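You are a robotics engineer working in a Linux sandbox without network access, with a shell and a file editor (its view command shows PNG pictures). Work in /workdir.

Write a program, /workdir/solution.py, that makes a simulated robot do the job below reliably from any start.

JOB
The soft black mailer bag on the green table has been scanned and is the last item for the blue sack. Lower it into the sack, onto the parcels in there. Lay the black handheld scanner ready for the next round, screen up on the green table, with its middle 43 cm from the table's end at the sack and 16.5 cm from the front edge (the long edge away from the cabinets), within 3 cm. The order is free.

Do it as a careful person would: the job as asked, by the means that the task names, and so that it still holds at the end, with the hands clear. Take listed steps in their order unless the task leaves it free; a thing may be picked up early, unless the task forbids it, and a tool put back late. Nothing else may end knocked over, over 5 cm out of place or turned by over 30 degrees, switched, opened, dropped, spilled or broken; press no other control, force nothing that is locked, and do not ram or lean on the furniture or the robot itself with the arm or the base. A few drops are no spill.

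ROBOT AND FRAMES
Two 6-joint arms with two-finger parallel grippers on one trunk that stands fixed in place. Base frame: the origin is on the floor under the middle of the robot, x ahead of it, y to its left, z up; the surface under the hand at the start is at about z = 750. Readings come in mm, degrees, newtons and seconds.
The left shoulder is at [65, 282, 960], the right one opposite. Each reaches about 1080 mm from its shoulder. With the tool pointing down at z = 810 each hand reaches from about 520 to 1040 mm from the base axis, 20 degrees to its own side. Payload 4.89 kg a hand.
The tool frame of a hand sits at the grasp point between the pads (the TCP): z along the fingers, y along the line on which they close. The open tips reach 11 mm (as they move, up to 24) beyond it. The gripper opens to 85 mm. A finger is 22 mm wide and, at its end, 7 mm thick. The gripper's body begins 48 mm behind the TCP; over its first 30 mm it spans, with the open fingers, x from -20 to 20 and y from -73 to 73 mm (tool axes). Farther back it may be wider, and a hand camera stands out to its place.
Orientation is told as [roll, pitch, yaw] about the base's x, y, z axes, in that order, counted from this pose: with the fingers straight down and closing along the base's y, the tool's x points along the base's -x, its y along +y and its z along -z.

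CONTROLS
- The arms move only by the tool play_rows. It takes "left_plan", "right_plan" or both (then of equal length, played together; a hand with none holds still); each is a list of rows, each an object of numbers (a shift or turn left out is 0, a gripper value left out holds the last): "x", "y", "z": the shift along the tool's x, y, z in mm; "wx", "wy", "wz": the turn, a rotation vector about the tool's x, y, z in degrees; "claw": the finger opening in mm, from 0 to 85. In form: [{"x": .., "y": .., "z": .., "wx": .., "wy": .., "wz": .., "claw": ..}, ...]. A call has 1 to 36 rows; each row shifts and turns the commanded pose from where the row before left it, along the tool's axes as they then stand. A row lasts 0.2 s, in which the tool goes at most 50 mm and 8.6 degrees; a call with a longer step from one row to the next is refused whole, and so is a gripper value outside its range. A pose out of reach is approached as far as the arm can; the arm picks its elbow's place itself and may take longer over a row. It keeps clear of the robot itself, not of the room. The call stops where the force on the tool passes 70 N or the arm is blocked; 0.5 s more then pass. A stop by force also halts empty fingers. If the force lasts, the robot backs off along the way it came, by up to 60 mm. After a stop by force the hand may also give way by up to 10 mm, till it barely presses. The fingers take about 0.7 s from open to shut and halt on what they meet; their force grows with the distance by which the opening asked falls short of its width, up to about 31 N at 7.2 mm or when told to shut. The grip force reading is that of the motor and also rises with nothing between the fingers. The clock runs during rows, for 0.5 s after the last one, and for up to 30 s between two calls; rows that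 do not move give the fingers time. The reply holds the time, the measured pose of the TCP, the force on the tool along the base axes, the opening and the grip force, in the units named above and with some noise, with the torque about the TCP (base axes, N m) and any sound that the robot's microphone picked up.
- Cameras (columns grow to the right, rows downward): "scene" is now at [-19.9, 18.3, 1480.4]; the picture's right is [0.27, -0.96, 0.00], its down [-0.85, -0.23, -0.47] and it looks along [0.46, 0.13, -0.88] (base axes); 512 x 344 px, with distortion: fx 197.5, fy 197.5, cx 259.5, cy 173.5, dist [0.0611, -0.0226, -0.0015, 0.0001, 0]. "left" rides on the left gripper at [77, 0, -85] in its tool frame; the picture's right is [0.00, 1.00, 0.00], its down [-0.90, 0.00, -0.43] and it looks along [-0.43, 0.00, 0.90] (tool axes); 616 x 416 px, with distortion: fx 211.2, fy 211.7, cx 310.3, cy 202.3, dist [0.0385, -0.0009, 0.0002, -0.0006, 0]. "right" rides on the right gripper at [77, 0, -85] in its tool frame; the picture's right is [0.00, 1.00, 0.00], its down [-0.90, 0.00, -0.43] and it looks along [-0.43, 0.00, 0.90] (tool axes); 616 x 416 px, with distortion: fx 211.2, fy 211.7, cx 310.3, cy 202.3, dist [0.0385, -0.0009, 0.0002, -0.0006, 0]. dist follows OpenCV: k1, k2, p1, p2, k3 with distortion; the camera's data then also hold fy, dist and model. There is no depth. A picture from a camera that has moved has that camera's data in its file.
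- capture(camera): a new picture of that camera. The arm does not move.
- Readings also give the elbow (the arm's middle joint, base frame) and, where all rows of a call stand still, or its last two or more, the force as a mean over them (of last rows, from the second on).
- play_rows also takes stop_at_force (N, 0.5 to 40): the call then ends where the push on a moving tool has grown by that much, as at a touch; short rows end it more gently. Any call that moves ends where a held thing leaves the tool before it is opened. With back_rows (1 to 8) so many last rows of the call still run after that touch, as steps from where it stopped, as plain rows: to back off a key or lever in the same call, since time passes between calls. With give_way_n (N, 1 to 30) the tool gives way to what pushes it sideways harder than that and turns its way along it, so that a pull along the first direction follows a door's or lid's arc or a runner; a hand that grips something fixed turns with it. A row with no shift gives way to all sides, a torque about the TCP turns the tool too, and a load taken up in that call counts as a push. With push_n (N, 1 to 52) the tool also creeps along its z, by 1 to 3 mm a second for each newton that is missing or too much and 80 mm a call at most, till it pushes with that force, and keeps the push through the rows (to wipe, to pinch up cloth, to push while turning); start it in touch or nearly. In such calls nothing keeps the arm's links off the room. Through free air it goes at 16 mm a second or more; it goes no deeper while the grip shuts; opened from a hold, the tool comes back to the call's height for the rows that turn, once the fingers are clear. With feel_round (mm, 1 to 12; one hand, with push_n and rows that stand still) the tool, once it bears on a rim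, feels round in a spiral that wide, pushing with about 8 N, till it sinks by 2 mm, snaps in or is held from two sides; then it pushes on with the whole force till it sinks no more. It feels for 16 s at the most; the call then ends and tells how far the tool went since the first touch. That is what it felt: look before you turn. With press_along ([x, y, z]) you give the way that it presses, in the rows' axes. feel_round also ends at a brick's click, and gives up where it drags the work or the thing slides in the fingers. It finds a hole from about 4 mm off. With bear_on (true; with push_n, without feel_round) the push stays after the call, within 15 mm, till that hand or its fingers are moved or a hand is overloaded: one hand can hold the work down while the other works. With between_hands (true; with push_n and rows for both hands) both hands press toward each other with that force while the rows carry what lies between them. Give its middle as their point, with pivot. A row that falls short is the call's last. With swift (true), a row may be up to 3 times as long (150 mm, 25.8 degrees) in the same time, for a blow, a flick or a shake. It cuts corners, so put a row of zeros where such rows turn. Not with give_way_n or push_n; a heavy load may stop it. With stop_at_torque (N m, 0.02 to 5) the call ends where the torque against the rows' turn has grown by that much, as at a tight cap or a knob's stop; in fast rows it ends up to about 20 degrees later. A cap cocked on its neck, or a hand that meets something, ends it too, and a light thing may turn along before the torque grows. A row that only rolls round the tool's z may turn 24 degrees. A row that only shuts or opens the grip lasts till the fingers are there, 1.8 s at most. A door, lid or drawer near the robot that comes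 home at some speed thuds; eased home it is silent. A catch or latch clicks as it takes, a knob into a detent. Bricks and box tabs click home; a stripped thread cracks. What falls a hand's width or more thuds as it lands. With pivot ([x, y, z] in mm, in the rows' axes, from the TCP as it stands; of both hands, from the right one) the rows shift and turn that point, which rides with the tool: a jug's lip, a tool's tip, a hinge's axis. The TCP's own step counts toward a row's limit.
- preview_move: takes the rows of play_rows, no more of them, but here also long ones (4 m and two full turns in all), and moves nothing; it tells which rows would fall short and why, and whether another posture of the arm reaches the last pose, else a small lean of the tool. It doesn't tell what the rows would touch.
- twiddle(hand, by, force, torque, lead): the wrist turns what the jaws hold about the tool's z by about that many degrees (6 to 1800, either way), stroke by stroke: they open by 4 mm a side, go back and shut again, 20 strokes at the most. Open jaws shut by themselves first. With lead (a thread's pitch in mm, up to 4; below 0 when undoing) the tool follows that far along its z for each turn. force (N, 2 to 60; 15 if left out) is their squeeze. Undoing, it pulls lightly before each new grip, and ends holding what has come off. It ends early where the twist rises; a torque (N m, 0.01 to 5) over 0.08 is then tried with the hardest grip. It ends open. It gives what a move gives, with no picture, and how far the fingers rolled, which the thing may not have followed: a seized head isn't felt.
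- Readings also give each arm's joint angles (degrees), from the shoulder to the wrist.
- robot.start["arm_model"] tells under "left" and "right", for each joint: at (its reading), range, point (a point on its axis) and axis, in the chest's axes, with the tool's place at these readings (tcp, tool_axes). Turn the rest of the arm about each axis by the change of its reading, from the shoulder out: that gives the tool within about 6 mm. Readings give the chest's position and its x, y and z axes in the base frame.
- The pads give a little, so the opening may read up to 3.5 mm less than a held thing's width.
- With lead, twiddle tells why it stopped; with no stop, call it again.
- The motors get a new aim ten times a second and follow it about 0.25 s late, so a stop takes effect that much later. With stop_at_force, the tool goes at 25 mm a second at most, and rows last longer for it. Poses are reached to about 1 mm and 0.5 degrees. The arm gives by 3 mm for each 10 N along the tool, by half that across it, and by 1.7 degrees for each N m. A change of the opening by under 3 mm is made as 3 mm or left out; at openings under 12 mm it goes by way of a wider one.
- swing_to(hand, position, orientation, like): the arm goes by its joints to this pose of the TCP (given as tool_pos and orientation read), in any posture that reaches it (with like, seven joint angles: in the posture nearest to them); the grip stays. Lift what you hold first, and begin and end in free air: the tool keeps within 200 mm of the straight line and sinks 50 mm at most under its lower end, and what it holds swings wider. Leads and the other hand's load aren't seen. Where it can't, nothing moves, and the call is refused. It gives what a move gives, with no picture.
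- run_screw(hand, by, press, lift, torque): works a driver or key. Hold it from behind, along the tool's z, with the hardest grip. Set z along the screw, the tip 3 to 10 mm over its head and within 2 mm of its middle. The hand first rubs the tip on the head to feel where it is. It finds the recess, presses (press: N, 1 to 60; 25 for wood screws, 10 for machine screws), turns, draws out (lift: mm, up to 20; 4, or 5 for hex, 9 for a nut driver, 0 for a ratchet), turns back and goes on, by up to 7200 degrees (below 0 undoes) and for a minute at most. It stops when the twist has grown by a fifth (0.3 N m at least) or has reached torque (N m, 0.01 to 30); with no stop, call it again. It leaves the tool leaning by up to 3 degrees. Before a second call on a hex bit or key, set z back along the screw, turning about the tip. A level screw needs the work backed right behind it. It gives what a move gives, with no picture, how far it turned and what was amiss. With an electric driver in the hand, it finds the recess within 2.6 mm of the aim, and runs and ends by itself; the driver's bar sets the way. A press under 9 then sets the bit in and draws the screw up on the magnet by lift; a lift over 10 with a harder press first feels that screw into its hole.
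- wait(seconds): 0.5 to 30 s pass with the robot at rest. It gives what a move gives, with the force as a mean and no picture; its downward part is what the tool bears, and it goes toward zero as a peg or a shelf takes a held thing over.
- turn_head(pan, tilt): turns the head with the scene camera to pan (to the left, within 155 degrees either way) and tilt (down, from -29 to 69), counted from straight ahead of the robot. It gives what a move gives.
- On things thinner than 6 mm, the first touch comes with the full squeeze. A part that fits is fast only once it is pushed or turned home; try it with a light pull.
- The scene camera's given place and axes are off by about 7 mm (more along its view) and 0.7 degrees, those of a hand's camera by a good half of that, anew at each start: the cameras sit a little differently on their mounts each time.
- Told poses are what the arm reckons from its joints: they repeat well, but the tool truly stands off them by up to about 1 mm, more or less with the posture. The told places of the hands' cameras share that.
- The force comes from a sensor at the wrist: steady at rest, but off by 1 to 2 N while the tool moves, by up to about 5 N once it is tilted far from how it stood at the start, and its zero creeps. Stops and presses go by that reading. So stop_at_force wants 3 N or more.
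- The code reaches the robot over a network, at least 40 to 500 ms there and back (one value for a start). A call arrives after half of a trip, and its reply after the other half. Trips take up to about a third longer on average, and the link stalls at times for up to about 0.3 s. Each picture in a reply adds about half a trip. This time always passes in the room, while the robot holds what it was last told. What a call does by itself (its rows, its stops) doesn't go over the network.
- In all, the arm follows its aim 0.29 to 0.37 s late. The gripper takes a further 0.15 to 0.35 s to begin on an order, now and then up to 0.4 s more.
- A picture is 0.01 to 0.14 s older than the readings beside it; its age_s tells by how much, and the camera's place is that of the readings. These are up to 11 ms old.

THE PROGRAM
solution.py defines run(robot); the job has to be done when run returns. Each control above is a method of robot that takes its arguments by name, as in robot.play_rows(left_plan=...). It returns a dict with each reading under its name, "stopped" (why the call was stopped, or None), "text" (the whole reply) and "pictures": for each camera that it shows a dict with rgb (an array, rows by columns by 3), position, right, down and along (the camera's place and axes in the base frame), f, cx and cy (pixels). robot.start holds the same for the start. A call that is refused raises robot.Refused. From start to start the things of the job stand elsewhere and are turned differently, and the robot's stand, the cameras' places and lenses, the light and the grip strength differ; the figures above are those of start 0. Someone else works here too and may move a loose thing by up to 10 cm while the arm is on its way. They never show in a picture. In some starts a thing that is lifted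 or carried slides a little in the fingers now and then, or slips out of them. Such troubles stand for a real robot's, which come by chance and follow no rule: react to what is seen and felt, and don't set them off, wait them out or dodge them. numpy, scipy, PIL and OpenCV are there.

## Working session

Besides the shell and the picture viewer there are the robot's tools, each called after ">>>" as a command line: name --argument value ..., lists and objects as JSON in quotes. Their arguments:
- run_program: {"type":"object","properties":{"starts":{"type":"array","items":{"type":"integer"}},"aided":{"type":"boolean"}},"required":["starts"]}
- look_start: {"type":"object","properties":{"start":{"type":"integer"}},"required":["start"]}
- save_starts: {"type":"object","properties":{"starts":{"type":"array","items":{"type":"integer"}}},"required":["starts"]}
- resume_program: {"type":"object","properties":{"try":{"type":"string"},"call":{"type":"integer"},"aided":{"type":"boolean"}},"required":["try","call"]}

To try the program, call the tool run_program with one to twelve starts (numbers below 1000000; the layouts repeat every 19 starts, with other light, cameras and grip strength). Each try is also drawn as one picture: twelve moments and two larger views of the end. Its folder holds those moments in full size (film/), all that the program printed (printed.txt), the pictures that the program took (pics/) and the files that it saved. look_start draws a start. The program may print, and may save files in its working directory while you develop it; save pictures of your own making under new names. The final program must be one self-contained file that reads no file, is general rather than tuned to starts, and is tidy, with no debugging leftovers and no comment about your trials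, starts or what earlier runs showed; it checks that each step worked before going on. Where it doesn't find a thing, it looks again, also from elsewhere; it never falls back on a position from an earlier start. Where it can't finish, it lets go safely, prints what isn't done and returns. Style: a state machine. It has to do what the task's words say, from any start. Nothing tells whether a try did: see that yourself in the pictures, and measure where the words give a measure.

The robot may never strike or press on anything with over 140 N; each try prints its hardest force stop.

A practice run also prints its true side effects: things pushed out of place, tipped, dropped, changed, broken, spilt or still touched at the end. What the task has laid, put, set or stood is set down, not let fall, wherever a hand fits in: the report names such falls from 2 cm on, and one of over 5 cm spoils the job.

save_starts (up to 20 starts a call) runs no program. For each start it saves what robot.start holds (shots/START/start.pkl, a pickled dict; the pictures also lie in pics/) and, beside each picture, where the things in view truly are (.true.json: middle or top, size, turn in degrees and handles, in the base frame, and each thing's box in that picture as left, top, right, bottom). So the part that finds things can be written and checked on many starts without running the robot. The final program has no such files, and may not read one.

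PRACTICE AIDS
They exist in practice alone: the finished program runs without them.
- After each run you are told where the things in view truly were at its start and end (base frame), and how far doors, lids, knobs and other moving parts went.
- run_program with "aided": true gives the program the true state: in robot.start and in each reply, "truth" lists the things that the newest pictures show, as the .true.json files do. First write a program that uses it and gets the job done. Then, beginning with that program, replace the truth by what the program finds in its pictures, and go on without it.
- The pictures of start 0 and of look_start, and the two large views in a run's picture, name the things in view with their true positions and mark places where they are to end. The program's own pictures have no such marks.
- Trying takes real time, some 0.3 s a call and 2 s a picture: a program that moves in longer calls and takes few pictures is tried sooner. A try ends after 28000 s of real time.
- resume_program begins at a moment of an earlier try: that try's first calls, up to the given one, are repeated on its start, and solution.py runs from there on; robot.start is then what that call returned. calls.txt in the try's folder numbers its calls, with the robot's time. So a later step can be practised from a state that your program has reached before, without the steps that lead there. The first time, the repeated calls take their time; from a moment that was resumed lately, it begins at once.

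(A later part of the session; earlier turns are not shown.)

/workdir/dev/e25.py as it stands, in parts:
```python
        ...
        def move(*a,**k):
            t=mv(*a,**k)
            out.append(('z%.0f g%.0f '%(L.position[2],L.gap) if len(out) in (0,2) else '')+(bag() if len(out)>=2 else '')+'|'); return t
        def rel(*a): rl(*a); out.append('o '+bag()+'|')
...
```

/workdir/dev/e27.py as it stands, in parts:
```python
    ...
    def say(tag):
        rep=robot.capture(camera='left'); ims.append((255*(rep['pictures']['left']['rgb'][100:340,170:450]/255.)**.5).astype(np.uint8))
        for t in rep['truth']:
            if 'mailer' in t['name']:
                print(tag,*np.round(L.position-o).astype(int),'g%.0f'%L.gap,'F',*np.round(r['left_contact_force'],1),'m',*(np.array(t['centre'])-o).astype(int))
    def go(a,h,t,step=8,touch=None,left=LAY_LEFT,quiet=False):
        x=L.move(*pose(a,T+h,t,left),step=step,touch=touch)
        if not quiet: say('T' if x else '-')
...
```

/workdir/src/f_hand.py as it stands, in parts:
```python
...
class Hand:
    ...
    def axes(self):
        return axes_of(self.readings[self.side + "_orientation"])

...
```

```bash
cd /workdir && cat src/d_sack.py src/e_scanner.py src/f_hand.py
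```

```text
# ---------------------------------------------------------------- finding the sack and the parcels in it

def pixels_of(mask):
    return np.argwhere(mask)[:, ::-1]


def find_sack(view, table):
    """Rough middle of the largest blue thing of a sack's size beyond the table's end."""
    for blob in blobs(opened(view.blue(), 2), 600):
        points = view.on_plane(pixels_of(blob)[::3], SACK_Z)
        middle, (_, _, length, width) = np.median(points, axis=0), rectangle(points)
        if 100 < (table.corner - middle) @ table.lengthwise < 700 and width > 250 and length < 1300:
            return middle
    return None


def find_pile(view, near):
    """Middle of the parcels that show against the sack's blue within a sack's radius of near."""
    step = 4
    points = grid(at_height(near, PILE_Z), 320, 320, step)
    plain = view.shows(view.seen & (view.yellow > -0.05), points)
    walls = closed(view.shows(view.yellow < -0.3, points), 2)
    for blob in blobs(opened(closed(plain, 10), 3), (150 / step) ** 2):
        middle, _, length, _ = rectangle(points[blob])
        hull = cv2.fillConvexPoly(np.zeros(blob.shape, np.uint8), cv2.convexHull(pixels_of(blob)), 1)
        ring = (cv2.dilate(hull, disc(14)) > 0) & ~(cv2.dilate(hull, disc(8)) > 0)
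        if length < 520 and walls[ring].mean() > 0.6:
            return middle
    return None


def height_map(views, middle, step=4):
    """Points on the pile's top round middle, by matching the views, and which of them are sure."""
    heights = np.arange(80.0, 480.0, 6)
    flat = grid(at_height(middle, 0), 200, 200, step)
    costs = []
    for z in heights:
        layers = np.array([v.sample(v.light, flat + z * UP, np.nan) for v in views])
        known = np.isfinite(layers).all(0)
        layers = np.nan_to_num(layers)
        weight = np.maximum(ndimage.gaussian_filter(known * 1.0, 3), 1e-3)
        detail = known * (layers - ndimage.gaussian_filter(layers * known, (0, 3, 3)) / weight)
        clash = ndimage.gaussian_filter(detail.var(0), 2.5)
        texture = ndimage.gaussian_filter((detail ** 2).mean(0), 2.5)
        costs.append(np.where(known, (clash + 1e-4) / (texture + 1e-4), 1.0))
    costs = np.array(costs)
    points = flat + heights[costs.argmin(0)][..., None] * UP
    return points, costs.min(0) < 0.5


def find_bed(views, middle):
    """Middle of the most even place of the mailer's size on the parcels near the pile's middle, or None."""
    points, sure = height_map(views, middle)
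    sure &= np.mean([v.sample(v.yellow, points) for v in views], axis=0) > -0.45
    frame = np.column_stack([heading(LAY_YAW), heading(LAY_YAW + 90)])
    best = None, 0.35
    for centre in grid(middle, 120, 120, 6).reshape(-1, 3):
        offset = (points - centre) @ frame
        bed = (np.abs(offset) < 0.53 * MAILER[:2]).all(axis=-1)
        if sure[bed].mean() < 0.4:
            continue
        z = points[bed & sure][:, 2]
        terms = np.column_stack([np.ones(len(z)), offset[bed & sure]])
        plane = np.array([np.median(z), 0, 0])
        for tolerance in (35, 20, 12):
            weight = 1 / (1 + ((z - terms @ plane) / tolerance) ** 4)
            plane = np.linalg.lstsq(terms * weight[:, None], z * weight, rcond=None)[0]
        above = z - terms @ plane
        evenness = (np.exp(-(above / 15) ** 2).sum() - np.sum(above > 25)) / max(bed.sum(), 1900)
        score = evenness - (np.linalg.norm((centre - middle)[:2]) / 400) ** 2
        if score > best[1] and np.linalg.norm(plane[1:]) < 0.45:
            best = at_height(centre, plane[0]), score
    return best[0]


# ---------------------------------------------------------------- finding the scanner

class Scanner:
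    """The scanner lying screen up: its middle on the table, and the way from its key to its top."""

    def __init__(self, middle, yaw):
        self.middle, self.yaw = at_height(middle, TABLE_Z), yaw

    def covers(self, points, margin):
        offset = (points - self.middle) @ np.column_stack([heading(self.yaw), heading(self.yaw + 90)])
        return (np.abs(offset) < SCANNER[:2] / 2 + margin).all(axis=-1)

    def grip(self, lean, turn, stage=(0, 0, 0)):
        """The pose of a hand that grips it across and leans lengthwise, or of a stage on the way there."""
        fingers, rising = leaning(heading(self.yaw + turn), lean)
        axes = axes_from(fingers, np.cross(fingers, rising))
        point = at_height(self.middle - SCANNER_GRIP_BEHIND * heading(self.yaw), SCANNER_GRIP_Z)
        return point + axes @ stage, axes


def find_scanner(view, table):
    """A lit screen of the scanner's size in a black case on the table, or None."""
    top = TABLE_Z + SCANNER[2]
    level = np.exp(view.table_colour[0])
    red, _, blue = np.moveaxis(view.rgb, -1, 0)
    azure = view.seen & (blue > min(1.1 * level, 200)) & (blue - red > 35) & (view.green > 0.12)
    best = None, 0.55
    for blob in blobs(opened(closed(azure, 2), 1), 40)[:12]:
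        near = np.median(view.on_plane(pixels_of(blob), top), axis=0)
        if table.margin(near) < 0 or np.linalg.norm(near - view.origin) > 1500:
            continue
        points = grid(near, 120, 120, 1)
        glow = view.sample(blue, points)
        lit = opened(closed(glow > 0.6 * np.median(blue[blob]), 1), 2)
        for screen in blobs(lit, 0.6 * SCREEN.prod()):
            middle, yaw, length, width = rectangle(points[screen])
            if np.abs(np.array([length, width]) / SCREEN - 1).max() > 0.22:
                continue
            face = grid(middle, 70, 36, 2, yaw)
            case = ~(np.abs(grid(np.zeros(3), 70, 36, 2)[..., :2]) < SCREEN / 2 + 3).all(axis=-1)
            score = np.mean(view.sample(blue, face)[case] < 0.5 * np.median(blue[blob]))
            keys = [view.sample(red - blue, grid(middle - way * KEY_OFFSET * heading(yaw), 8, 10, 1, yaw)).mean()
                    for way in (1, -1)]
            if score > best[1] and abs(keys[0] - keys[1]) > 6:
                yaw += 0 if keys[0] > keys[1] else 180
                best = Scanner(middle - SCREEN_OFFSET * heading(yaw), yaw), score
    return best[0]


def plan_route(views, table, scanner):
    """The way point by which the scanner gets to its goal over bare table, and the least room on that way."""
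    step = 5
    points = grid(table.point(350, 330), 450, 450, step, table.yaw)
    bare = np.any([v.shows(v.bare(), points) for v in views], axis=0) | scanner.covers(points, 25)
    room = step * ndimage.distance_transform_edt(closed(bare, 2) & (table.margin(points) > 0))

    vias = points[::4, ::4][room[::4, ::4] > CARRY_ROOM]
    if not len(vias):
        return None, 0.0
    share = np.linspace(0, 1, 30)[:, None, None]
    ends = np.array([scanner.middle, table.goal])[:, None, None]
    ways = ends + share * (vias - ends)
    cells = (ways - points[0, 0]) @ np.column_stack([heading(table.yaw), heading(table.yaw + 90)]) / step
    rooms = ndimage.map_coordinates(room, np.moveaxis(cells, -1, 0), order=1)
    toll = 1 + (np.maximum(150 - rooms, 0) / 30) ** 2
    best = (toll.mean(axis=1) * np.linalg.norm(vias - ends[:, 0], axis=-1)).sum(axis=0).argmin()
    under_way = np.linalg.norm(ways[:, :, best] - scanner.middle, axis=-1) > 100
    return vias[best], rooms[:, :, best][under_way].min(initial=150.0)


# ---------------------------------------------------------------- the hands

class Halted(Exception):
    """A move was stopped, fell short or lost what the hand held."""


class Hand:
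    """One arm with its gripper and its camera. A pose is a position and the tool's axes."""

    def __init__(self, robot, readings, side):
        self.robot, self.readings, self.side = robot, readings, side
        self.posture = readings[side + "_joint angles"]
        self.clarity = np.zeros(len(CAMERA_SHIFTS))
        self.gripping, self.trail = False, []

    @property
    def position(self):
        return np.array(self.readings[self.side + "_tool_pos"], float)

    @property
    def axes(self):
        return axes_of(self.readings[self.side + "_orientation"])

    @property
    def gap(self):
        return self.readings[self.side + "_finger_gap"]

    def rows(self, poses, step, turn):
        """Rows that lead straight from pose to pose, at most step mm and turn degrees each."""
        rows, position, axes = [], self.position, self.axes
        for goal, goal_axes in poses:
            shift, rotation = goal - position, Rotation.from_matrix(axes.T @ goal_axes).as_rotvec(degrees=True)
            count = int(max(np.linalg.norm(shift) / step, np.linalg.norm(rotation) / turn)) + 1
            for _ in range(count):
                values = np.r_[axes.T @ shift, rotation] / count
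                rows.append(dict(zip(("x", "y", "z", "wx", "wy", "wz"), values.tolist())))
                axes = axes @ Rotation.from_rotvec(rotation / count, degrees=True).as_matrix()
            position = goal
        return rows

    def play(self, rows, **options):
        reply = self.robot.play_rows(**{self.side + "_plan": rows}, **options)
        self.readings.update(reply)
        return reply["stopped"]

    def reaches(self, poses):
        reply = self.robot.preview_move(**{self.side + "_plan": self.rows(poses, 2000, 200)})
        return "fall short" not in reply["text"]

    def move(self, position, axes=None, step=45, touch=None):
        """Go straight to a pose. With touch (N), stop at that push, and tell whether there was one."""
        axes = self.axes if axes is None else axes
        rows = self.rows([(position, axes)], step, 8)
        self.trail.append((self.position, self.axes))
        for first in range(0, len(rows), 36):
            stopped = self.play(rows[first:first + 36], **({"stop_at_force": touch} if touch else {}))
            if stopped and "as much as was asked" in stopped:
                return True
            if stopped:
                raise Halted(stopped)
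        askew = np.degrees(Rotation.from_matrix(self.axes.T @ axes).magnitude())
        if np.linalg.norm(self.position - position) > 20 or askew > 8:
            raise Halted(f"the {self.side} hand fell short")
        return False

    def rise_to(self, z, step=45):
        if self.position[2] < z:
            self.move(at_height(self.position, z), step=step)

    def park(self):
        place = PARK[self.side]
        if self.reaches([(place, TOOL_DOWN)]):
            self.move(place, TOOL_DOWN)
        else:
            self.readings.update(self.robot.swing_to(hand=self.side, position=place.tolist(),
                                                     orientation=[0, 0, 0], like=self.posture))

    def release(self, gap=OPEN):
        self.play([{"claw": gap}])
        self.gripping = False

    def shut(self):
        self.play([{"claw": 0}])
        self.gripping, self.trail = True, []

    def holds(self, thickness):
        return self.gripping and abs(self.gap - thickness) < 14 and self.readings[self.side + "_grip_force"] > 5

    def put_back(self):
        """Retrace the way since the grip, down to where the held thing was taken from."""
        trail, self.trail = self.trail, []
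        for pose in reversed(trail):
            with suppress(Halted):
                self.move(*pose, step=20, touch=8 if pose is trail[0] else None)

    def view(self):
        """A new picture, with the camera's place corrected by where the fingertips show in it."""
        reply = self.robot.capture(camera=self.side)
        self.readings.update(reply)
        view = View(reply["pictures"][self.side], (self.position, self.axes))
        if self.gap > OPEN - 3:
            self.clarity += view.pad_clarity()
        if self.clarity.any():
            view.origin -= CAMERA_SHIFTS[self.clarity.argmax()] * self.axes[:, 1]
        return view

    def look_from(self, place, pitch=5, roll=0):
        axes = axes_of([roll, pitch, 0])
        self.move(place - axes @ CAMERA_IN_TOOL, axes)
        return self.view()
```

```bash
cd /workdir && cat src/g_job.py; cat dev/e25.py; cat dev/mk.sh dev/mk2.sh; cat dev/e27.py dev/e28.py
```

```text
# ---------------------------------------------------------------- the job

class Job:
    """The state machine. Each state is a method that returns the next one, or None at the end.

    The left hand takes the mailer and the right hand the scanner. After any trouble the hands are freed and
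    the part in hand starts again from a new look; it is given up when a state has been visited too often.
    """

    def __init__(self, robot):
        self.robot, self.readings = robot, dict(robot.start)
        self.left, self.right = (Hand(robot, self.readings, side) for side in ("left", "right"))
        self.parts = [("the mailer is not on the parcels in the sack", self.inspect_sack),
                      ("the scanner is not at its place", self.locate_scanner)]
        self.lack, self.restart = "the table was not found, so neither thing was moved", self.survey
        self.undone, self.visits, self.visit = [], Counter(), 0
        self.overview = self.table = self.pile = self.bed = self.bare_bed = None
        self.mailer = self.watched = self.skew = self.scanner = self.via = self.scanner_grip = None

    def run(self):
        state = self.survey
        while state:
            self.visit = self.visits[state.__name__]
            self.visits[state.__name__] += 1
            if self.visit >= MOST_VISITS:
                state = self.give_up
            try:
                state = state()
            except (Halted, self.robot.Refused) as trouble:
                print(f"{state.__name__}: {trouble}")
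                state = self.recover
        print("Not done: " + "; ".join(self.undone) if self.undone else "Done.")

    # -- the course of the job

    def survey(self):
        self.overview = self.look_round()
        rough, clarity = rough_table(self.overview)
        if clarity < 0.4:
            return self.survey
        table, clarity = exact_table(self.look_along_edges(rough), rough)
        if clarity < 0.35:
            return self.survey
        self.table = table
        return self.next_part

    def next_part(self):
        if not (self.parts and self.table):
            return None
        self.lack, self.restart = self.parts.pop(0)
        self.visits.clear()
        return self.restart

    def recover(self):
        self.free_hands()
        return self.restart

    def give_up(self):
        self.undone.append(self.lack)
        self.free_hands()
        return self.next_part

    # -- the mailer

    def inspect_sack(self):
        """Find the sack, the parcels in it, and the place on them where the mailer is to lie."""
        sack = find_sack(self.look_round() if self.visit else self.overview, self.table)
        if sack is None:
            return self.inspect_sack
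        self.pile = find_pile(self.left.look_from(at_height(sack, CLEAR_Z) + self.elsewhere() / 2), sack)
        if self.pile is None:
            return self.inspect_sack
        views = [self.left.look_from(self.pile + place + self.elsewhere() / 5) for place in OVER_PILE]
        self.left.rise_to(CLEAR_Z - 50)
        self.bed, self.bare_bed = find_bed(views, self.pile), views[-1]
        return self.inspect_sack if self.bed is None else self.choose_skew

    def choose_skew(self):
        """Skew the hand against the mailer as far as reach allows: that keeps the wrist off the sack's near rim."""
        spare = 25 * unit(self.bed - SHOULDER["left"])
        for degrees in SKEWS:
            self.skew = Rotation.from_euler("y", degrees, degrees=True).as_matrix()
            position, axes = self.over_bed(-86, 85, 26)
            if self.left.reaches([(position + spare, axes)]):
                break
        self.restart = self.locate_mailer
        return self.locate_mailer

    def locate_mailer(self):
        outlines = [Outline(view) for view in self.look_along_edges(self.table)]
        guess = guess_mailer(outlines, self.table)
        if guess is None:
            return self.locate_mailer
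        beside = self.left.look_from(at_height(guess.middle, TABLE_Z) + [60, 170, 380], pitch=10, roll=-10)
        self.mailer, share = fit_mailer(outlines + [Outline(beside)], guess)
        self.watched = outlines[0]
        return self.grip_mailer if share > 0.6 else self.locate_mailer

    def grip_mailer(self):
        """Pinch the overhanging corner nearest to the sack, from the side, and lift it."""
        corner = min(self.mailer.corners(), key=lambda c: c @ self.table.lengthwise)
        if corner[2] < TABLE_Z + PINCH_ROOM:
            return self.locate_mailer
        inward = unit(at_height(self.mailer.middle - corner, 0))
        level = axes_from(inward, UP) @ self.skew
        for pose in ((corner - 150 * inward + 130 * UP, axes_from(*leaning(inward, 45)) @ self.skew),
                     (corner - 50 * inward, level)):
            self.left.move(*pose)
            if not self.mailer_stayed():
                return self.recover
        self.left.move(corner + MAILER_BITE * inward, level, touch=5)
        self.left.shut()
        if self.left.holds(MAILER_GAP):
            self.left.move(self.left.position + 55 * UP, level, step=15)
        return self.carry_mailer if self.left.holds(MAILER_GAP) else self.recover

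    def carry_mailer(self):
        """Draw it level off the table, let it hang over the sack, turn its top to the way of laying, lower it."""
        inward = unit(at_height((self.left.axes @ self.skew.T)[:, 2], 0))
        self.left.move(self.left.position - 300 * inward, step=25)
        for yaw in (bearing(inward), 180, LAY_YAW):
            self.left.move(at_height(self.bed, TABLE_Z + 150), axes_from(-UP, heading(yaw)) @ self.skew, step=25)
        self.restart = self.check_mailer
        self.left.move(*self.over_bed(-10, 455, 15), step=25)
        self.left.move(*self.over_bed(-20, 255, 35), step=15)
        return self.lay_mailer if self.left.holds(MAILER_GAP) else self.recover

    def lay_mailer(self):
        """Touch down with the far corner, draw back till the bag nearly lies, and let the near corner slide out.

        The hand then rises over the bag, away from the sack's wall.
        """
        hand, pose = self.left, self.over_bed
        if not hand.move(*pose(-20, 140, 35), touch=3):
            raise Halted("the mailer met nothing in the sack")
        touch = hand.position[2] - self.bed[2]
        hand.move(*pose(-50, touch - 40, 33), step=8)
        hand.move(*pose(-86, touch - 108, 26), step=8)
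        hand.release()
        hand.move(*pose(-75, touch - 55, 8, left=-10), step=8)
        hand.move(*pose(-45, touch + 90, 0, left=-40), step=20)
        return self.check_mailer

    def check_mailer(self):
        """The glossy mailer mirrors the sack, so the bed turns blue where it lies."""
        points = grid(self.bed + MAILER[2] * UP, 60, 60, 5)
        before = self.bare_bed.sample(self.bare_bed.yellow, points)
        views = (self.left.look_from(self.pile + place) for place in OVER_PILE[::-1])
        laid = any(np.mean(before - view.sample(view.yellow, points) > 0.25) > 0.4 for view in views)
        self.left.rise_to(CLEAR_Z - 50)
        self.left.park()
        self.restart = self.locate_mailer
        return self.next_part if laid else self.locate_mailer

    # -- the scanner

    def locate_scanner(self):
        views = [self.right.look_from(self.table.point(200, 400, 450) + self.elsewhere()),
                 self.right.look_from(self.table.point(325, 280, 450) + self.elsewhere(), pitch=-15)]
        self.scanner = find_scanner(views[1], self.table) or find_scanner(views[0], self.table)
        if self.scanner is None:
            return self.locate_scanner
        self.via, room = plan_route(views, self.table, self.scanner)
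        return self.choose_grip if room > CARRY_ROOM else self.locate_scanner

    def choose_grip(self):
        """Choose the most upright grip on the scanner that leaves reach to spare, or else the flattest."""
        outward = unit(at_height(self.scanner.middle - SHOULDER["right"], 0))
        for lean, turn in itertools.product(LEANS, (0, 180)):
            spare = (15 if lean < LEANS[-1] else -10) * outward
            poses = [self.scanner.grip(lean, turn, stage) for stage in APPROACH] + [self.scanner.grip(lean, turn)]
            if self.right.reaches([(position + spare, axes) for position, axes in poses]):
                self.scanner_grip = lean, turn
                return self.grip_scanner
        return self.locate_scanner

    def grip_scanner(self):
        """Come down in stages, aiming anew at each, and grip it by its sides below the side keys."""
        for stage in APPROACH:
            self.right.move(*self.scanner.grip(*self.scanner_grip, stage))
            seen = find_scanner(self.right.view(), self.table)
            if seen is None and stage == APPROACH[-1]:
                break
            if seen is None or np.linalg.norm(seen.middle - self.scanner.middle) > 30:
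                return self.recover
            self.scanner = seen
        self.right.move(*self.scanner.grip(*self.scanner_grip, APPROACH[-1]))
        if self.right.move(*self.scanner.grip(*self.scanner_grip), touch=5):
            return self.recover
        self.right.shut()
        return self.carry_scanner if self.right.holds(SCANNER_GAP) else self.recover

    def carry_scanner(self):
        """Carry it low over bare table. From a steep lean it goes part of the way, to be gripped anew there."""
        start, axes = self.scanner.middle, self.right.axes
        offset = self.right.position - start + CARRY_HEIGHT * UP
        steep = self.scanner_grip[0] > MOST_CARRY_LEAN
        for place in (start, start + 0.8 * (self.via - start)) if steep else (start, self.via, self.table.goal):
            self.right.move(place + offset, axes, step=20)
        return self.set_scanner if self.right.holds(SCANNER_GAP) else self.recover

    def set_scanner(self):
        self.right.move(at_height(self.right.position, SCANNER_GRIP_Z - 8), touch=8)
        self.right.release()
        self.right.move(self.right.position + 150 * UP, step=20)
        return self.check_scanner

    def check_scanner(self):
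        self.scanner = find_scanner(self.right.view(), self.table)
        self.right.rise_to(CLEAR_Z)
        if self.scanner is None or np.linalg.norm(self.scanner.middle - self.table.goal) > GOAL_TOLERANCE:
            return self.locate_scanner
        return self.next_part

    # -- what the states share

    def elsewhere(self):
        """A shift of the viewpoint that is new at each visit of a state."""
        return 70 * heading(100 * self.visit) if self.visit else np.zeros(3)

    def look_round(self):
        """A picture of the head camera, with both hands out of its way."""
        self.left.park()
        self.right.park()
        self.robot.turn_head(pan=5 + self.elsewhere()[1] / 3, tilt=52 + self.elsewhere()[0] / 10)
        return View(self.robot.capture(camera="scene")["pictures"]["scene"])

    def look_along_edges(self, table):
        """Pictures from above the table's front edge and from above its corner at the sack."""
        return [self.right.look_from(table.point(145, 445, 450) + self.elsewhere()),
                self.left.look_from(table.point(125, 65, 450) + self.elsewhere())]

    def mailer_stayed(self):
        """Whether the right hand's camera still shows the mailer's outline where it was found."""
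        change = Outline(self.right.view()).misfit(self.mailer) - self.watched.misfit(self.mailer)
        return np.mean(np.abs(change) < 6) > 0.75

    def over_bed(self, along, height, tilt, left=LAY_LEFT):
        """The pose of a hand so far along the way of laying from the bed and so high, tilted along that way."""
        way = heading(LAY_YAW)
        position = self.bed + along * way + left * heading(LAY_YAW + 90) + height * UP
        return position, axes_from(*leaning(way, tilt)) @ self.skew

    def free_hands(self):
        """Put back what a hand still holds, then open the fingers and draw them clear."""
        for hand, thickness in ((self.left, MAILER_GAP), (self.right, SCANNER_GAP)):
            with suppress(self.robot.Refused):
                if hand.holds(thickness):
                    hand.put_back()
                hand.release()
                with suppress(Halted):
                    if hand.position[2] < CLEAR_Z - 60:
                        hand.move(hand.position - 80 * hand.axes[:, 2], step=15)
                with suppress(Halted):
                    hand.rise_to(CLEAR_Z, step=25)
                with suppress(Halted):
                    hand.park()


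def run(robot):
    Job(robot).run()


def run(robot):
    from PIL import Image
    job=Job(robot); L=job.left; R=job.right; r=job.readings; job.parts=job.parts[:1]
    lay=job.lay_mailer
    def lay_mailer():
        o=np.round((job.bed-[733,478,0])/50)*50; o[2]=0
        mv=L.move; rl=L.release; out=[]
        def bag():
            for t in robot.capture(camera='left')['truth']:
                if 'mailer' in t['name']: return '%d,%d,%d'%tuple(np.array(t['centre'])-o)
        def move(*a,**k):
            t=mv(*a,**k)
            out.append(('z%.0f g%.0f '%(L.position[2],L.gap) if len(out) in (0,2) else '')+(bag() if len(out)>=2 else '')+'|'); return t
        def rel(*a): rl(*a); out.append('o '+bag()+'|')
        L.move=move; L.release=rel; nxt=lay(); L.move=mv; L.release=rl
        print('skew',np.degrees(Rotation.from_matrix(job.skew).magnitude()).round(),'bed',job.bed.round()-o,*out)
        return nxt
    job.lay_mailer=lay_mailer
    job.run()
#!/bin/bash
# usage: mk.sh 'O,BED,SK=...' <<variant
cd /workdir; (cat src/*.py dev/e27.py; echo "$1"; echo "def variant(go,rel,L,say,pose,T):"; sed 's/^/    /') > solution.py
#!/bin/bash
cd /workdir; (cat src/*.py dev/e28.py; echo "VARIANTS=$1"; echo "def variant(go,rel,L,say,pose,T,V):"; sed 's/^/    /') > solution.py


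def run(robot):
    from PIL import Image
    job=Job(robot); L=job.left; r=job.readings; o=np.array(O)
    T=200; way=heading(LAY_YAW); A0,H0,TILT0=AT
    job.bed=L.position-A0*way-LAY_LEFT*heading(LAY_YAW+90)-(T+H0)*UP
    sk=Rotation.from_matrix(axes_from(*leaning(way,TILT0)).T@L.axes).as_rotvec(degrees=True)
    job.skew=Rotation.from_euler('y',round(sk[1]),degrees=True).as_matrix(); L.gripping=True
    print('skew',sk.round(),'bed',(job.bed-o).round())
    ims=[]; pose=job.over_bed
    def say(tag):
        rep=robot.capture(camera='left'); ims.append((255*(rep['pictures']['left']['rgb'][100:340,170:450]/255.)**.5).astype(np.uint8))
        for t in rep['truth']:
            if 'mailer' in t['name']:
                print(tag,*np.round(L.position-o).astype(int),'g%.0f'%L.gap,'F',*np.round(r['left_contact_force'],1),'m',*(np.array(t['centre'])-o).astype(int))
    def go(a,h,t,step=8,touch=None,left=LAY_LEFT,quiet=False):
        x=L.move(*pose(a,T+h,t,left),step=step,touch=touch)
        if not quiet: say('T' if x else '-')
    def rel(g=OPEN): L.release(g); say('o')
    say('s')
    variant(go,rel,L,say,pose,T)
    while len(ims)%4: ims.append(0*ims[0])
    Image.fromarray(np.vstack([np.hstack(ims[k:k+4]) for k in range(0,len(ims),4)])).save('seq.png')


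def run(robot):
    from PIL import Image
    global MAILER_BITE, SKEWS
    sack=[t for t in robot.start['truth'] if 'sack' in t['name']][0]
    o=np.round((np.array(sack['centre'])-[815,476,321])/50)*50
    V=VARIANTS[int(o[1]//50)+1]
    MAILER_BITE=V.get('bite',24.); SKEWS=V.get('skews',SKEWS)
    job=Job(robot); L=job.left; r=job.readings; job.parts=job.parts[:1]; pose=job.over_bed
    out=[]; ims=[]
    def say(tag):
        rep=robot.capture(camera='left'); ims.append((255*(rep['pictures']['left']['rgb'][100:340,170:450]/255.)**.5).astype(np.uint8))
        for t in rep['truth']:
            if 'mailer' in t['name']: out.append(tag+'%d,%d,%d'%tuple(np.array(t['centre'])-o))
    def lay_mailer():
        L.move(*pose(-15,130,35),touch=3); T=L.position[2]-job.bed[2]; out.append('z%.0f g%.0f'%(L.position[2],L.gap))
        def go(a,h,t,step=8,touch=None,left=LAY_LEFT,quiet=False):
            x=L.move(*pose(a,T+h,t,left),step=step,touch=touch)
            if not quiet: say('T' if x else '')
        def rel(g=OPEN): L.release(g); say('o:')
        go(-45,-40,33,quiet=True)
        variant(go,rel,L,say,pose,T,V)
        print(V,'skew',np.degrees(Rotation.from_matrix(job.skew).magnitude()).round(),' | '.join(out))
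        Image.fromarray(np.hstack(ims)).save('seq.png')
        return None
    job.lay_mailer=lay_mailer
    job.run()
```

```bash
cd /workdir && ls -d */ | head; ls tries 2>/dev/null | tail -15; ls runs 2>/dev/null | tail -15; d=$(find . -maxdepth 2 -type d -name '054_start15'); echo $d; sed -n 38,52p $d/calls.txt | cut -c1-220; for f in $(dirname $d)/054_*; do echo $(basename $f) $(head -1 $f/printed.txt); done
```

```text
dev/
pics/
runs/
shots/
src/
start0/
053_start7
053_start8
053_start9
054_start0
054_start10
054_start12
054_start13
054_start14
054_start15
054_start16
054_start17
054_start18
054_start29
054_start31
054_start33
./runs/054_start15
38 63.1 s play_rows
39 66.7 s play_rows
40 70.2 s play_rows
41 72.3 s play_rows
42 75.1 s play_rows
43 75.3 s capture
44 77.8 s play_rows
45 78.0 s capture
46 80.5 s play_rows
47 80.7 s capture
48 83.2 s play_rows
49 83.3 s capture
50 84.8 s play_rows
51 85.0 s capture
52 87.2 s play_rows
054_start0 skew 16.0 bed [725. 474. 245.] z453 g22 | | z345 g22 692,471,274| o 687,469,246| 687,469,246| 687,469,246|
054_start10 skew 7.0 bed [741. 489. 243.] z454 g22 | | z347 g22 722,490,280| o 716,497,255| 716,497,255| 716,497,255|
054_start12 skew 7.0 bed [738. 475. 227.] z448 g22 | | z340 g22 718,471,277| o 710,468,270| 711,448,253| 711,448,253|
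054_start13 skew 16.0 bed [737. 485. 238.] z447 g22 | | z339 g22 720,486,276| o 717,490,255| 717,490,255| 717,490,255|
054_start14 skew 13.0 bed [736. 481. 244.] z452 g22 | | z345 g22 718,480,278| o 712,482,254| 712,482,254| 712,482,254|
054_start15 skew 16.0 bed [726. 481. 244.] z440 g24 | | z332 g24 707,479,273| o 700,475,264| 700,457,292| 749,376,366|
054_start16 skew 16.0 bed [739. 487. 250.] z458 g21 | | z350 g21 706,484,278| o 702,484,251| 702,484,251| 702,484,251|
054_start17 skew 16.0 bed [729. 490. 239.] z446 g23 | | z338 g23 714,491,276| o 710,503,253| 710,503,253| 710,503,253|
054_start18 skew 16.0 bed [737. 480. 236.] z458 g21 | | z350 g21 716,481,279| o 707,491,252| 707,491,252| 707,491,252|
054_start29 skew 13.0 bed [729. 480. 246.] z449 g22 | | z342 g21 701,478,274| o 695,480,248| 695,480,248| 695,480,248|
054_start31 skew 10.0 bed [731. 479. 246.] z445 g24 | | z338 g24 714,479,276| o 707,472,268| 709,459,253| 709,459,253|
054_start33 skew 13.0 bed [732. 474. 238.] z445 g22 | | z338 g22 716,475,275| o 713,480,254| 713,480,254| 713,480,254|
```

```bash
cd /workdir && dev/mk.sh 'O,AT=(0,50,0),(-86,-108,26)' <<'E'
rel()
for k in range(4):
    L.move(L.position-12*L.axes[:,2],step=6); say('b')
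go(-75,-20,8,left=-10)
go(-45,90,0,left=-40,step=20)
E
```

```text
(no output)
```

>>> resume_program --try "054_start15" --call 43 --aided true

```text
start 15: the program ran to its end; ended at 89 s after 15 calls; force stops 0; side effects: none; picture: runs/055_start15/film.png
truly, at the start (base frame, mm): black mailer bag middle [519.0, 29.0, 874.0]; blue sack middle [815.0, 526.0, 321.0]; handheld scanner middle [836.0, -134.0, 760.0], turned -37.0 degrees; green table top [677.0, -449.0, 750.0], turned -94.0 degrees; front scan key middle [801.0, -182.0, 770.0], slid to -0.0 (shut 0.0, open 1.0); held parcel middle [520.0, 20.0, 804.0], turned -90.0 degrees; tall parcel middle [891.0, -372.0, 843.0], turned -45.0 degrees; long parcel middle [711.0, -483.0, 787.0], turned -52.0 degrees
truly, at the end (base frame, mm): black mailer bag middle [702.0, 530.0, 251.0]; blue sack middle [814.0, 526.0, 321.0]; handheld scanner middle [836.0, -134.0, 760.0], turned -37.0 degrees; green table top [677.0, -449.0, 750.0], turned -94.0 degrees; small oblong parcel middle [871.0, 480.0, 256.0], turned 0.0 degrees; wide bagged parcel middle [748.0, 525.0, 209.0], turned -90.0 degrees; small upright parcel middle [933.0, 631.0, 253.0], turned -42.0 degrees; left cabinet left door middle [1084.0, 431.0, 383.0], turned to 4.6 degrees (shut 0.0, open 100.0); held parcel middle [520.0, 20.0, 804.0], turned -90.0 degrees; front scan key middle [801.0, -182.0, 770.0], slid to -0.0 (shut 0.0, open 1.0)
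truly, parts that move: front scan key slides from 0 (shut) to 1 (open) mm: -0 at the start, -0 to -0 on the way, -0 at the end; left cabinet left door turns from 0 (shut) to 100 (open) degrees: 4.6 at the start, 4.6 to 4.6 on the way, 4.6 at the end
skew [-1. 16. -1.] bed [727. 481. 240.]
s 724 395 332 g24 F -0.3 -2.4 1.5 m 707 479 273
o 723 396 331 g85 F 0.3 -2.0 -1.1 m 703 480 251
b 727 391 341 g85 F 0.7 -1.8 -1.6 m 703 480 251
b 730 386 351 g85 F 1.1 -2.3 -1.4 m 703 480 251
b 734 381 362 g85 F -0.1 -1.5 -1.4 m 702 480 251
b 737 376 373 g85 F 0.5 -1.9 -1.0 m 702 480 251
- 740 407 420 g85 F 0.2 -2.5 -0.9 m 702 480 251
- 769 438 530 g85 F -0.9 -1.6 -0.8 m 702 480 251
```

```bash
cd /workdir && dev/mk.sh 'O,AT=(0,50,0),(-86,-108,26)' <<'E'
for k in range(4):
    L.move(L.position-12*L.axes[:,2],step=6); say('b')
go(-75,-20,8,left=-10)
go(-45,90,0,left=-40,step=20)
E
```

```text
(no output)
```

>>> resume_program --try "054_start15" --call 45 --aided true

```text
start 15: the program ran to its end; ended at 90 s after 13 calls; force stops 0; side effects: none; picture: runs/056_start15/film.png
truly, at the start (base frame, mm): black mailer bag middle [519.0, 29.0, 874.0]; blue sack middle [815.0, 526.0, 321.0]; handheld scanner middle [836.0, -134.0, 760.0], turned -37.0 degrees; green table top [677.0, -449.0, 750.0], turned -94.0 degrees; front scan key middle [801.0, -182.0, 770.0], slid to -0.0 (shut 0.0, open 1.0); held parcel middle [520.0, 20.0, 804.0], turned -90.0 degrees; tall parcel middle [891.0, -372.0, 843.0], turned -45.0 degrees; long parcel middle [711.0, -483.0, 787.0], turned -52.0 degrees
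truly, at the end (base frame, mm): black mailer bag middle [691.0, 484.0, 247.0]; blue sack middle [814.0, 526.0, 321.0]; handheld scanner middle [836.0, -134.0, 760.0], turned -37.0 degrees; green table top [677.0, -449.0, 750.0], turned -94.0 degrees; small oblong parcel middle [871.0, 480.0, 256.0], turned 0.0 degrees; wide bagged parcel middle [748.0, 525.0, 209.0], turned -90.0 degrees; small upright parcel middle [933.0, 631.0, 253.0], turned -42.0 degrees; left cabinet left door middle [1084.0, 431.0, 383.0], turned to 4.6 degrees (shut 0.0, open 100.0); held parcel middle [520.0, 20.0, 804.0], turned -90.0 degrees; front scan key middle [801.0, -182.0, 770.0], slid to -0.0 (shut 0.0, open 1.0)
truly, parts that move: front scan key slides from 0 (shut) to 1 (open) mm: -0 at the start, -0 to -0 on the way, -0 at the end; left cabinet left door turns from 0 (shut) to 100 (open) degrees: 4.6 at the start, 4.6 to 4.6 on the way, 4.6 at the end
skew [-1. 16. -0.] bed [726. 482. 240.]
s 723 395 332 g85 F -0.1 -2.1 -2.2 m 700 475 264
b 727 391 341 g84 F -0.2 -2.2 -2.6 m 699 468 268
b 730 385 351 g84 F 0.1 -1.0 -3.0 m 697 459 272
b 734 380 362 g84 F 0.7 -1.3 -2.7 m 696 449 276
b 737 376 372 g84 F 0.0 -1.6 -3.2 m 695 439 280
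- 739 407 420 g85 F -0.5 -2.0 -1.5 m 691 434 247
- 768 438 530 g85 F -0.2 -1.8 -1.0 m 691 434 247
```

```bash
cd /workdir && dev/mk.sh 'O,AT=(0,50,0),(-86,-108,26)' <<'E'
go(-80,-112,12)
go(-76,-116,0)
go(-74,-116,-12)
go(-74,-90,-12)
go(-74,-55,-8)
go(-45,90,0,left=-40,step=20)
E
```

```text
(no output)
```

>>> resume_program --try "054_start15" --call 45 --aided true

```text
start 15: the program ran to its end; ended at 91 s after 13 calls; force stops 0; side effects: none; picture: runs/057_start15/film.png
truly, at the start (base frame, mm): black mailer bag middle [519.0, 29.0, 874.0]; blue sack middle [815.0, 526.0, 321.0]; handheld scanner middle [836.0, -134.0, 760.0], turned -37.0 degrees; green table top [677.0, -449.0, 750.0], turned -94.0 degrees; front scan key middle [801.0, -182.0, 770.0], slid to -0.0 (shut 0.0, open 1.0); held parcel middle [520.0, 20.0, 804.0], turned -90.0 degrees; tall parcel middle [891.0, -372.0, 843.0], turned -45.0 degrees; long parcel middle [711.0, -483.0, 787.0], turned -52.0 degrees
truly, at the end (base frame, mm): black mailer bag middle [697.0, 524.0, 249.0]; blue sack middle [814.0, 526.0, 320.0]; handheld scanner middle [836.0, -134.0, 760.0], turned -37.0 degrees; green table top [677.0, -449.0, 750.0], turned -94.0 degrees; small oblong parcel middle [871.0, 480.0, 256.0], turned 0.0 degrees; wide bagged parcel middle [748.0, 525.0, 209.0], turned -90.0 degrees; small upright parcel middle [933.0, 631.0, 253.0], turned -42.0 degrees; left cabinet left door middle [1084.0, 431.0, 383.0], turned to 4.6 degrees (shut 0.0, open 100.0); held parcel middle [520.0, 20.0, 804.0], turned -90.0 degrees; front scan key middle [801.0, -182.0, 770.0], slid to -0.0 (shut 0.0, open 1.0)
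truly, parts that move: front scan key slides from 0 (shut) to 1 (open) mm: -0 at the start, -0 to -0 on the way, -0 at the end; left cabinet left door turns from 0 (shut) to 100 (open) degrees: 4.6 at the start, 4.6 to 4.6 on the way, 4.6 at the end
skew [-1. 16. -0.] bed [726. 482. 240.]
s 723 395 332 g85 F -0.1 -2.1 -2.2 m 700 475 264
- 723 401 327 g85 F -0.2 -2.3 -0.5 m 697 474 249
- 723 405 323 g85 F -0.4 -2.0 -0.2 m 697 474 249
- 723 408 324 g85 F -0.6 -1.7 1.0 m 697 474 249
- 723 408 349 g85 F -0.8 -1.7 -0.6 m 697 474 249
- 723 408 385 g85 F -1.1 -1.6 0.1 m 697 474 249
- 768 437 530 g85 F 0.1 -1.7 -0.4 m 697 474 249
```

```bash
cd /workdir && dev/mk2.sh '[dict(bite=24.,t=-12),dict(bite=24.,t=-12),dict(bite=24.,t=0)]' <<'E'
go(-87,-116,22,quiet=True)
rel()
go(-78,-116,V['t'])
go(-75,-55,V['t']/2,left=-10)
go(-45,90,0,left=-40,step=20)
E
```

```text
(no output)
```

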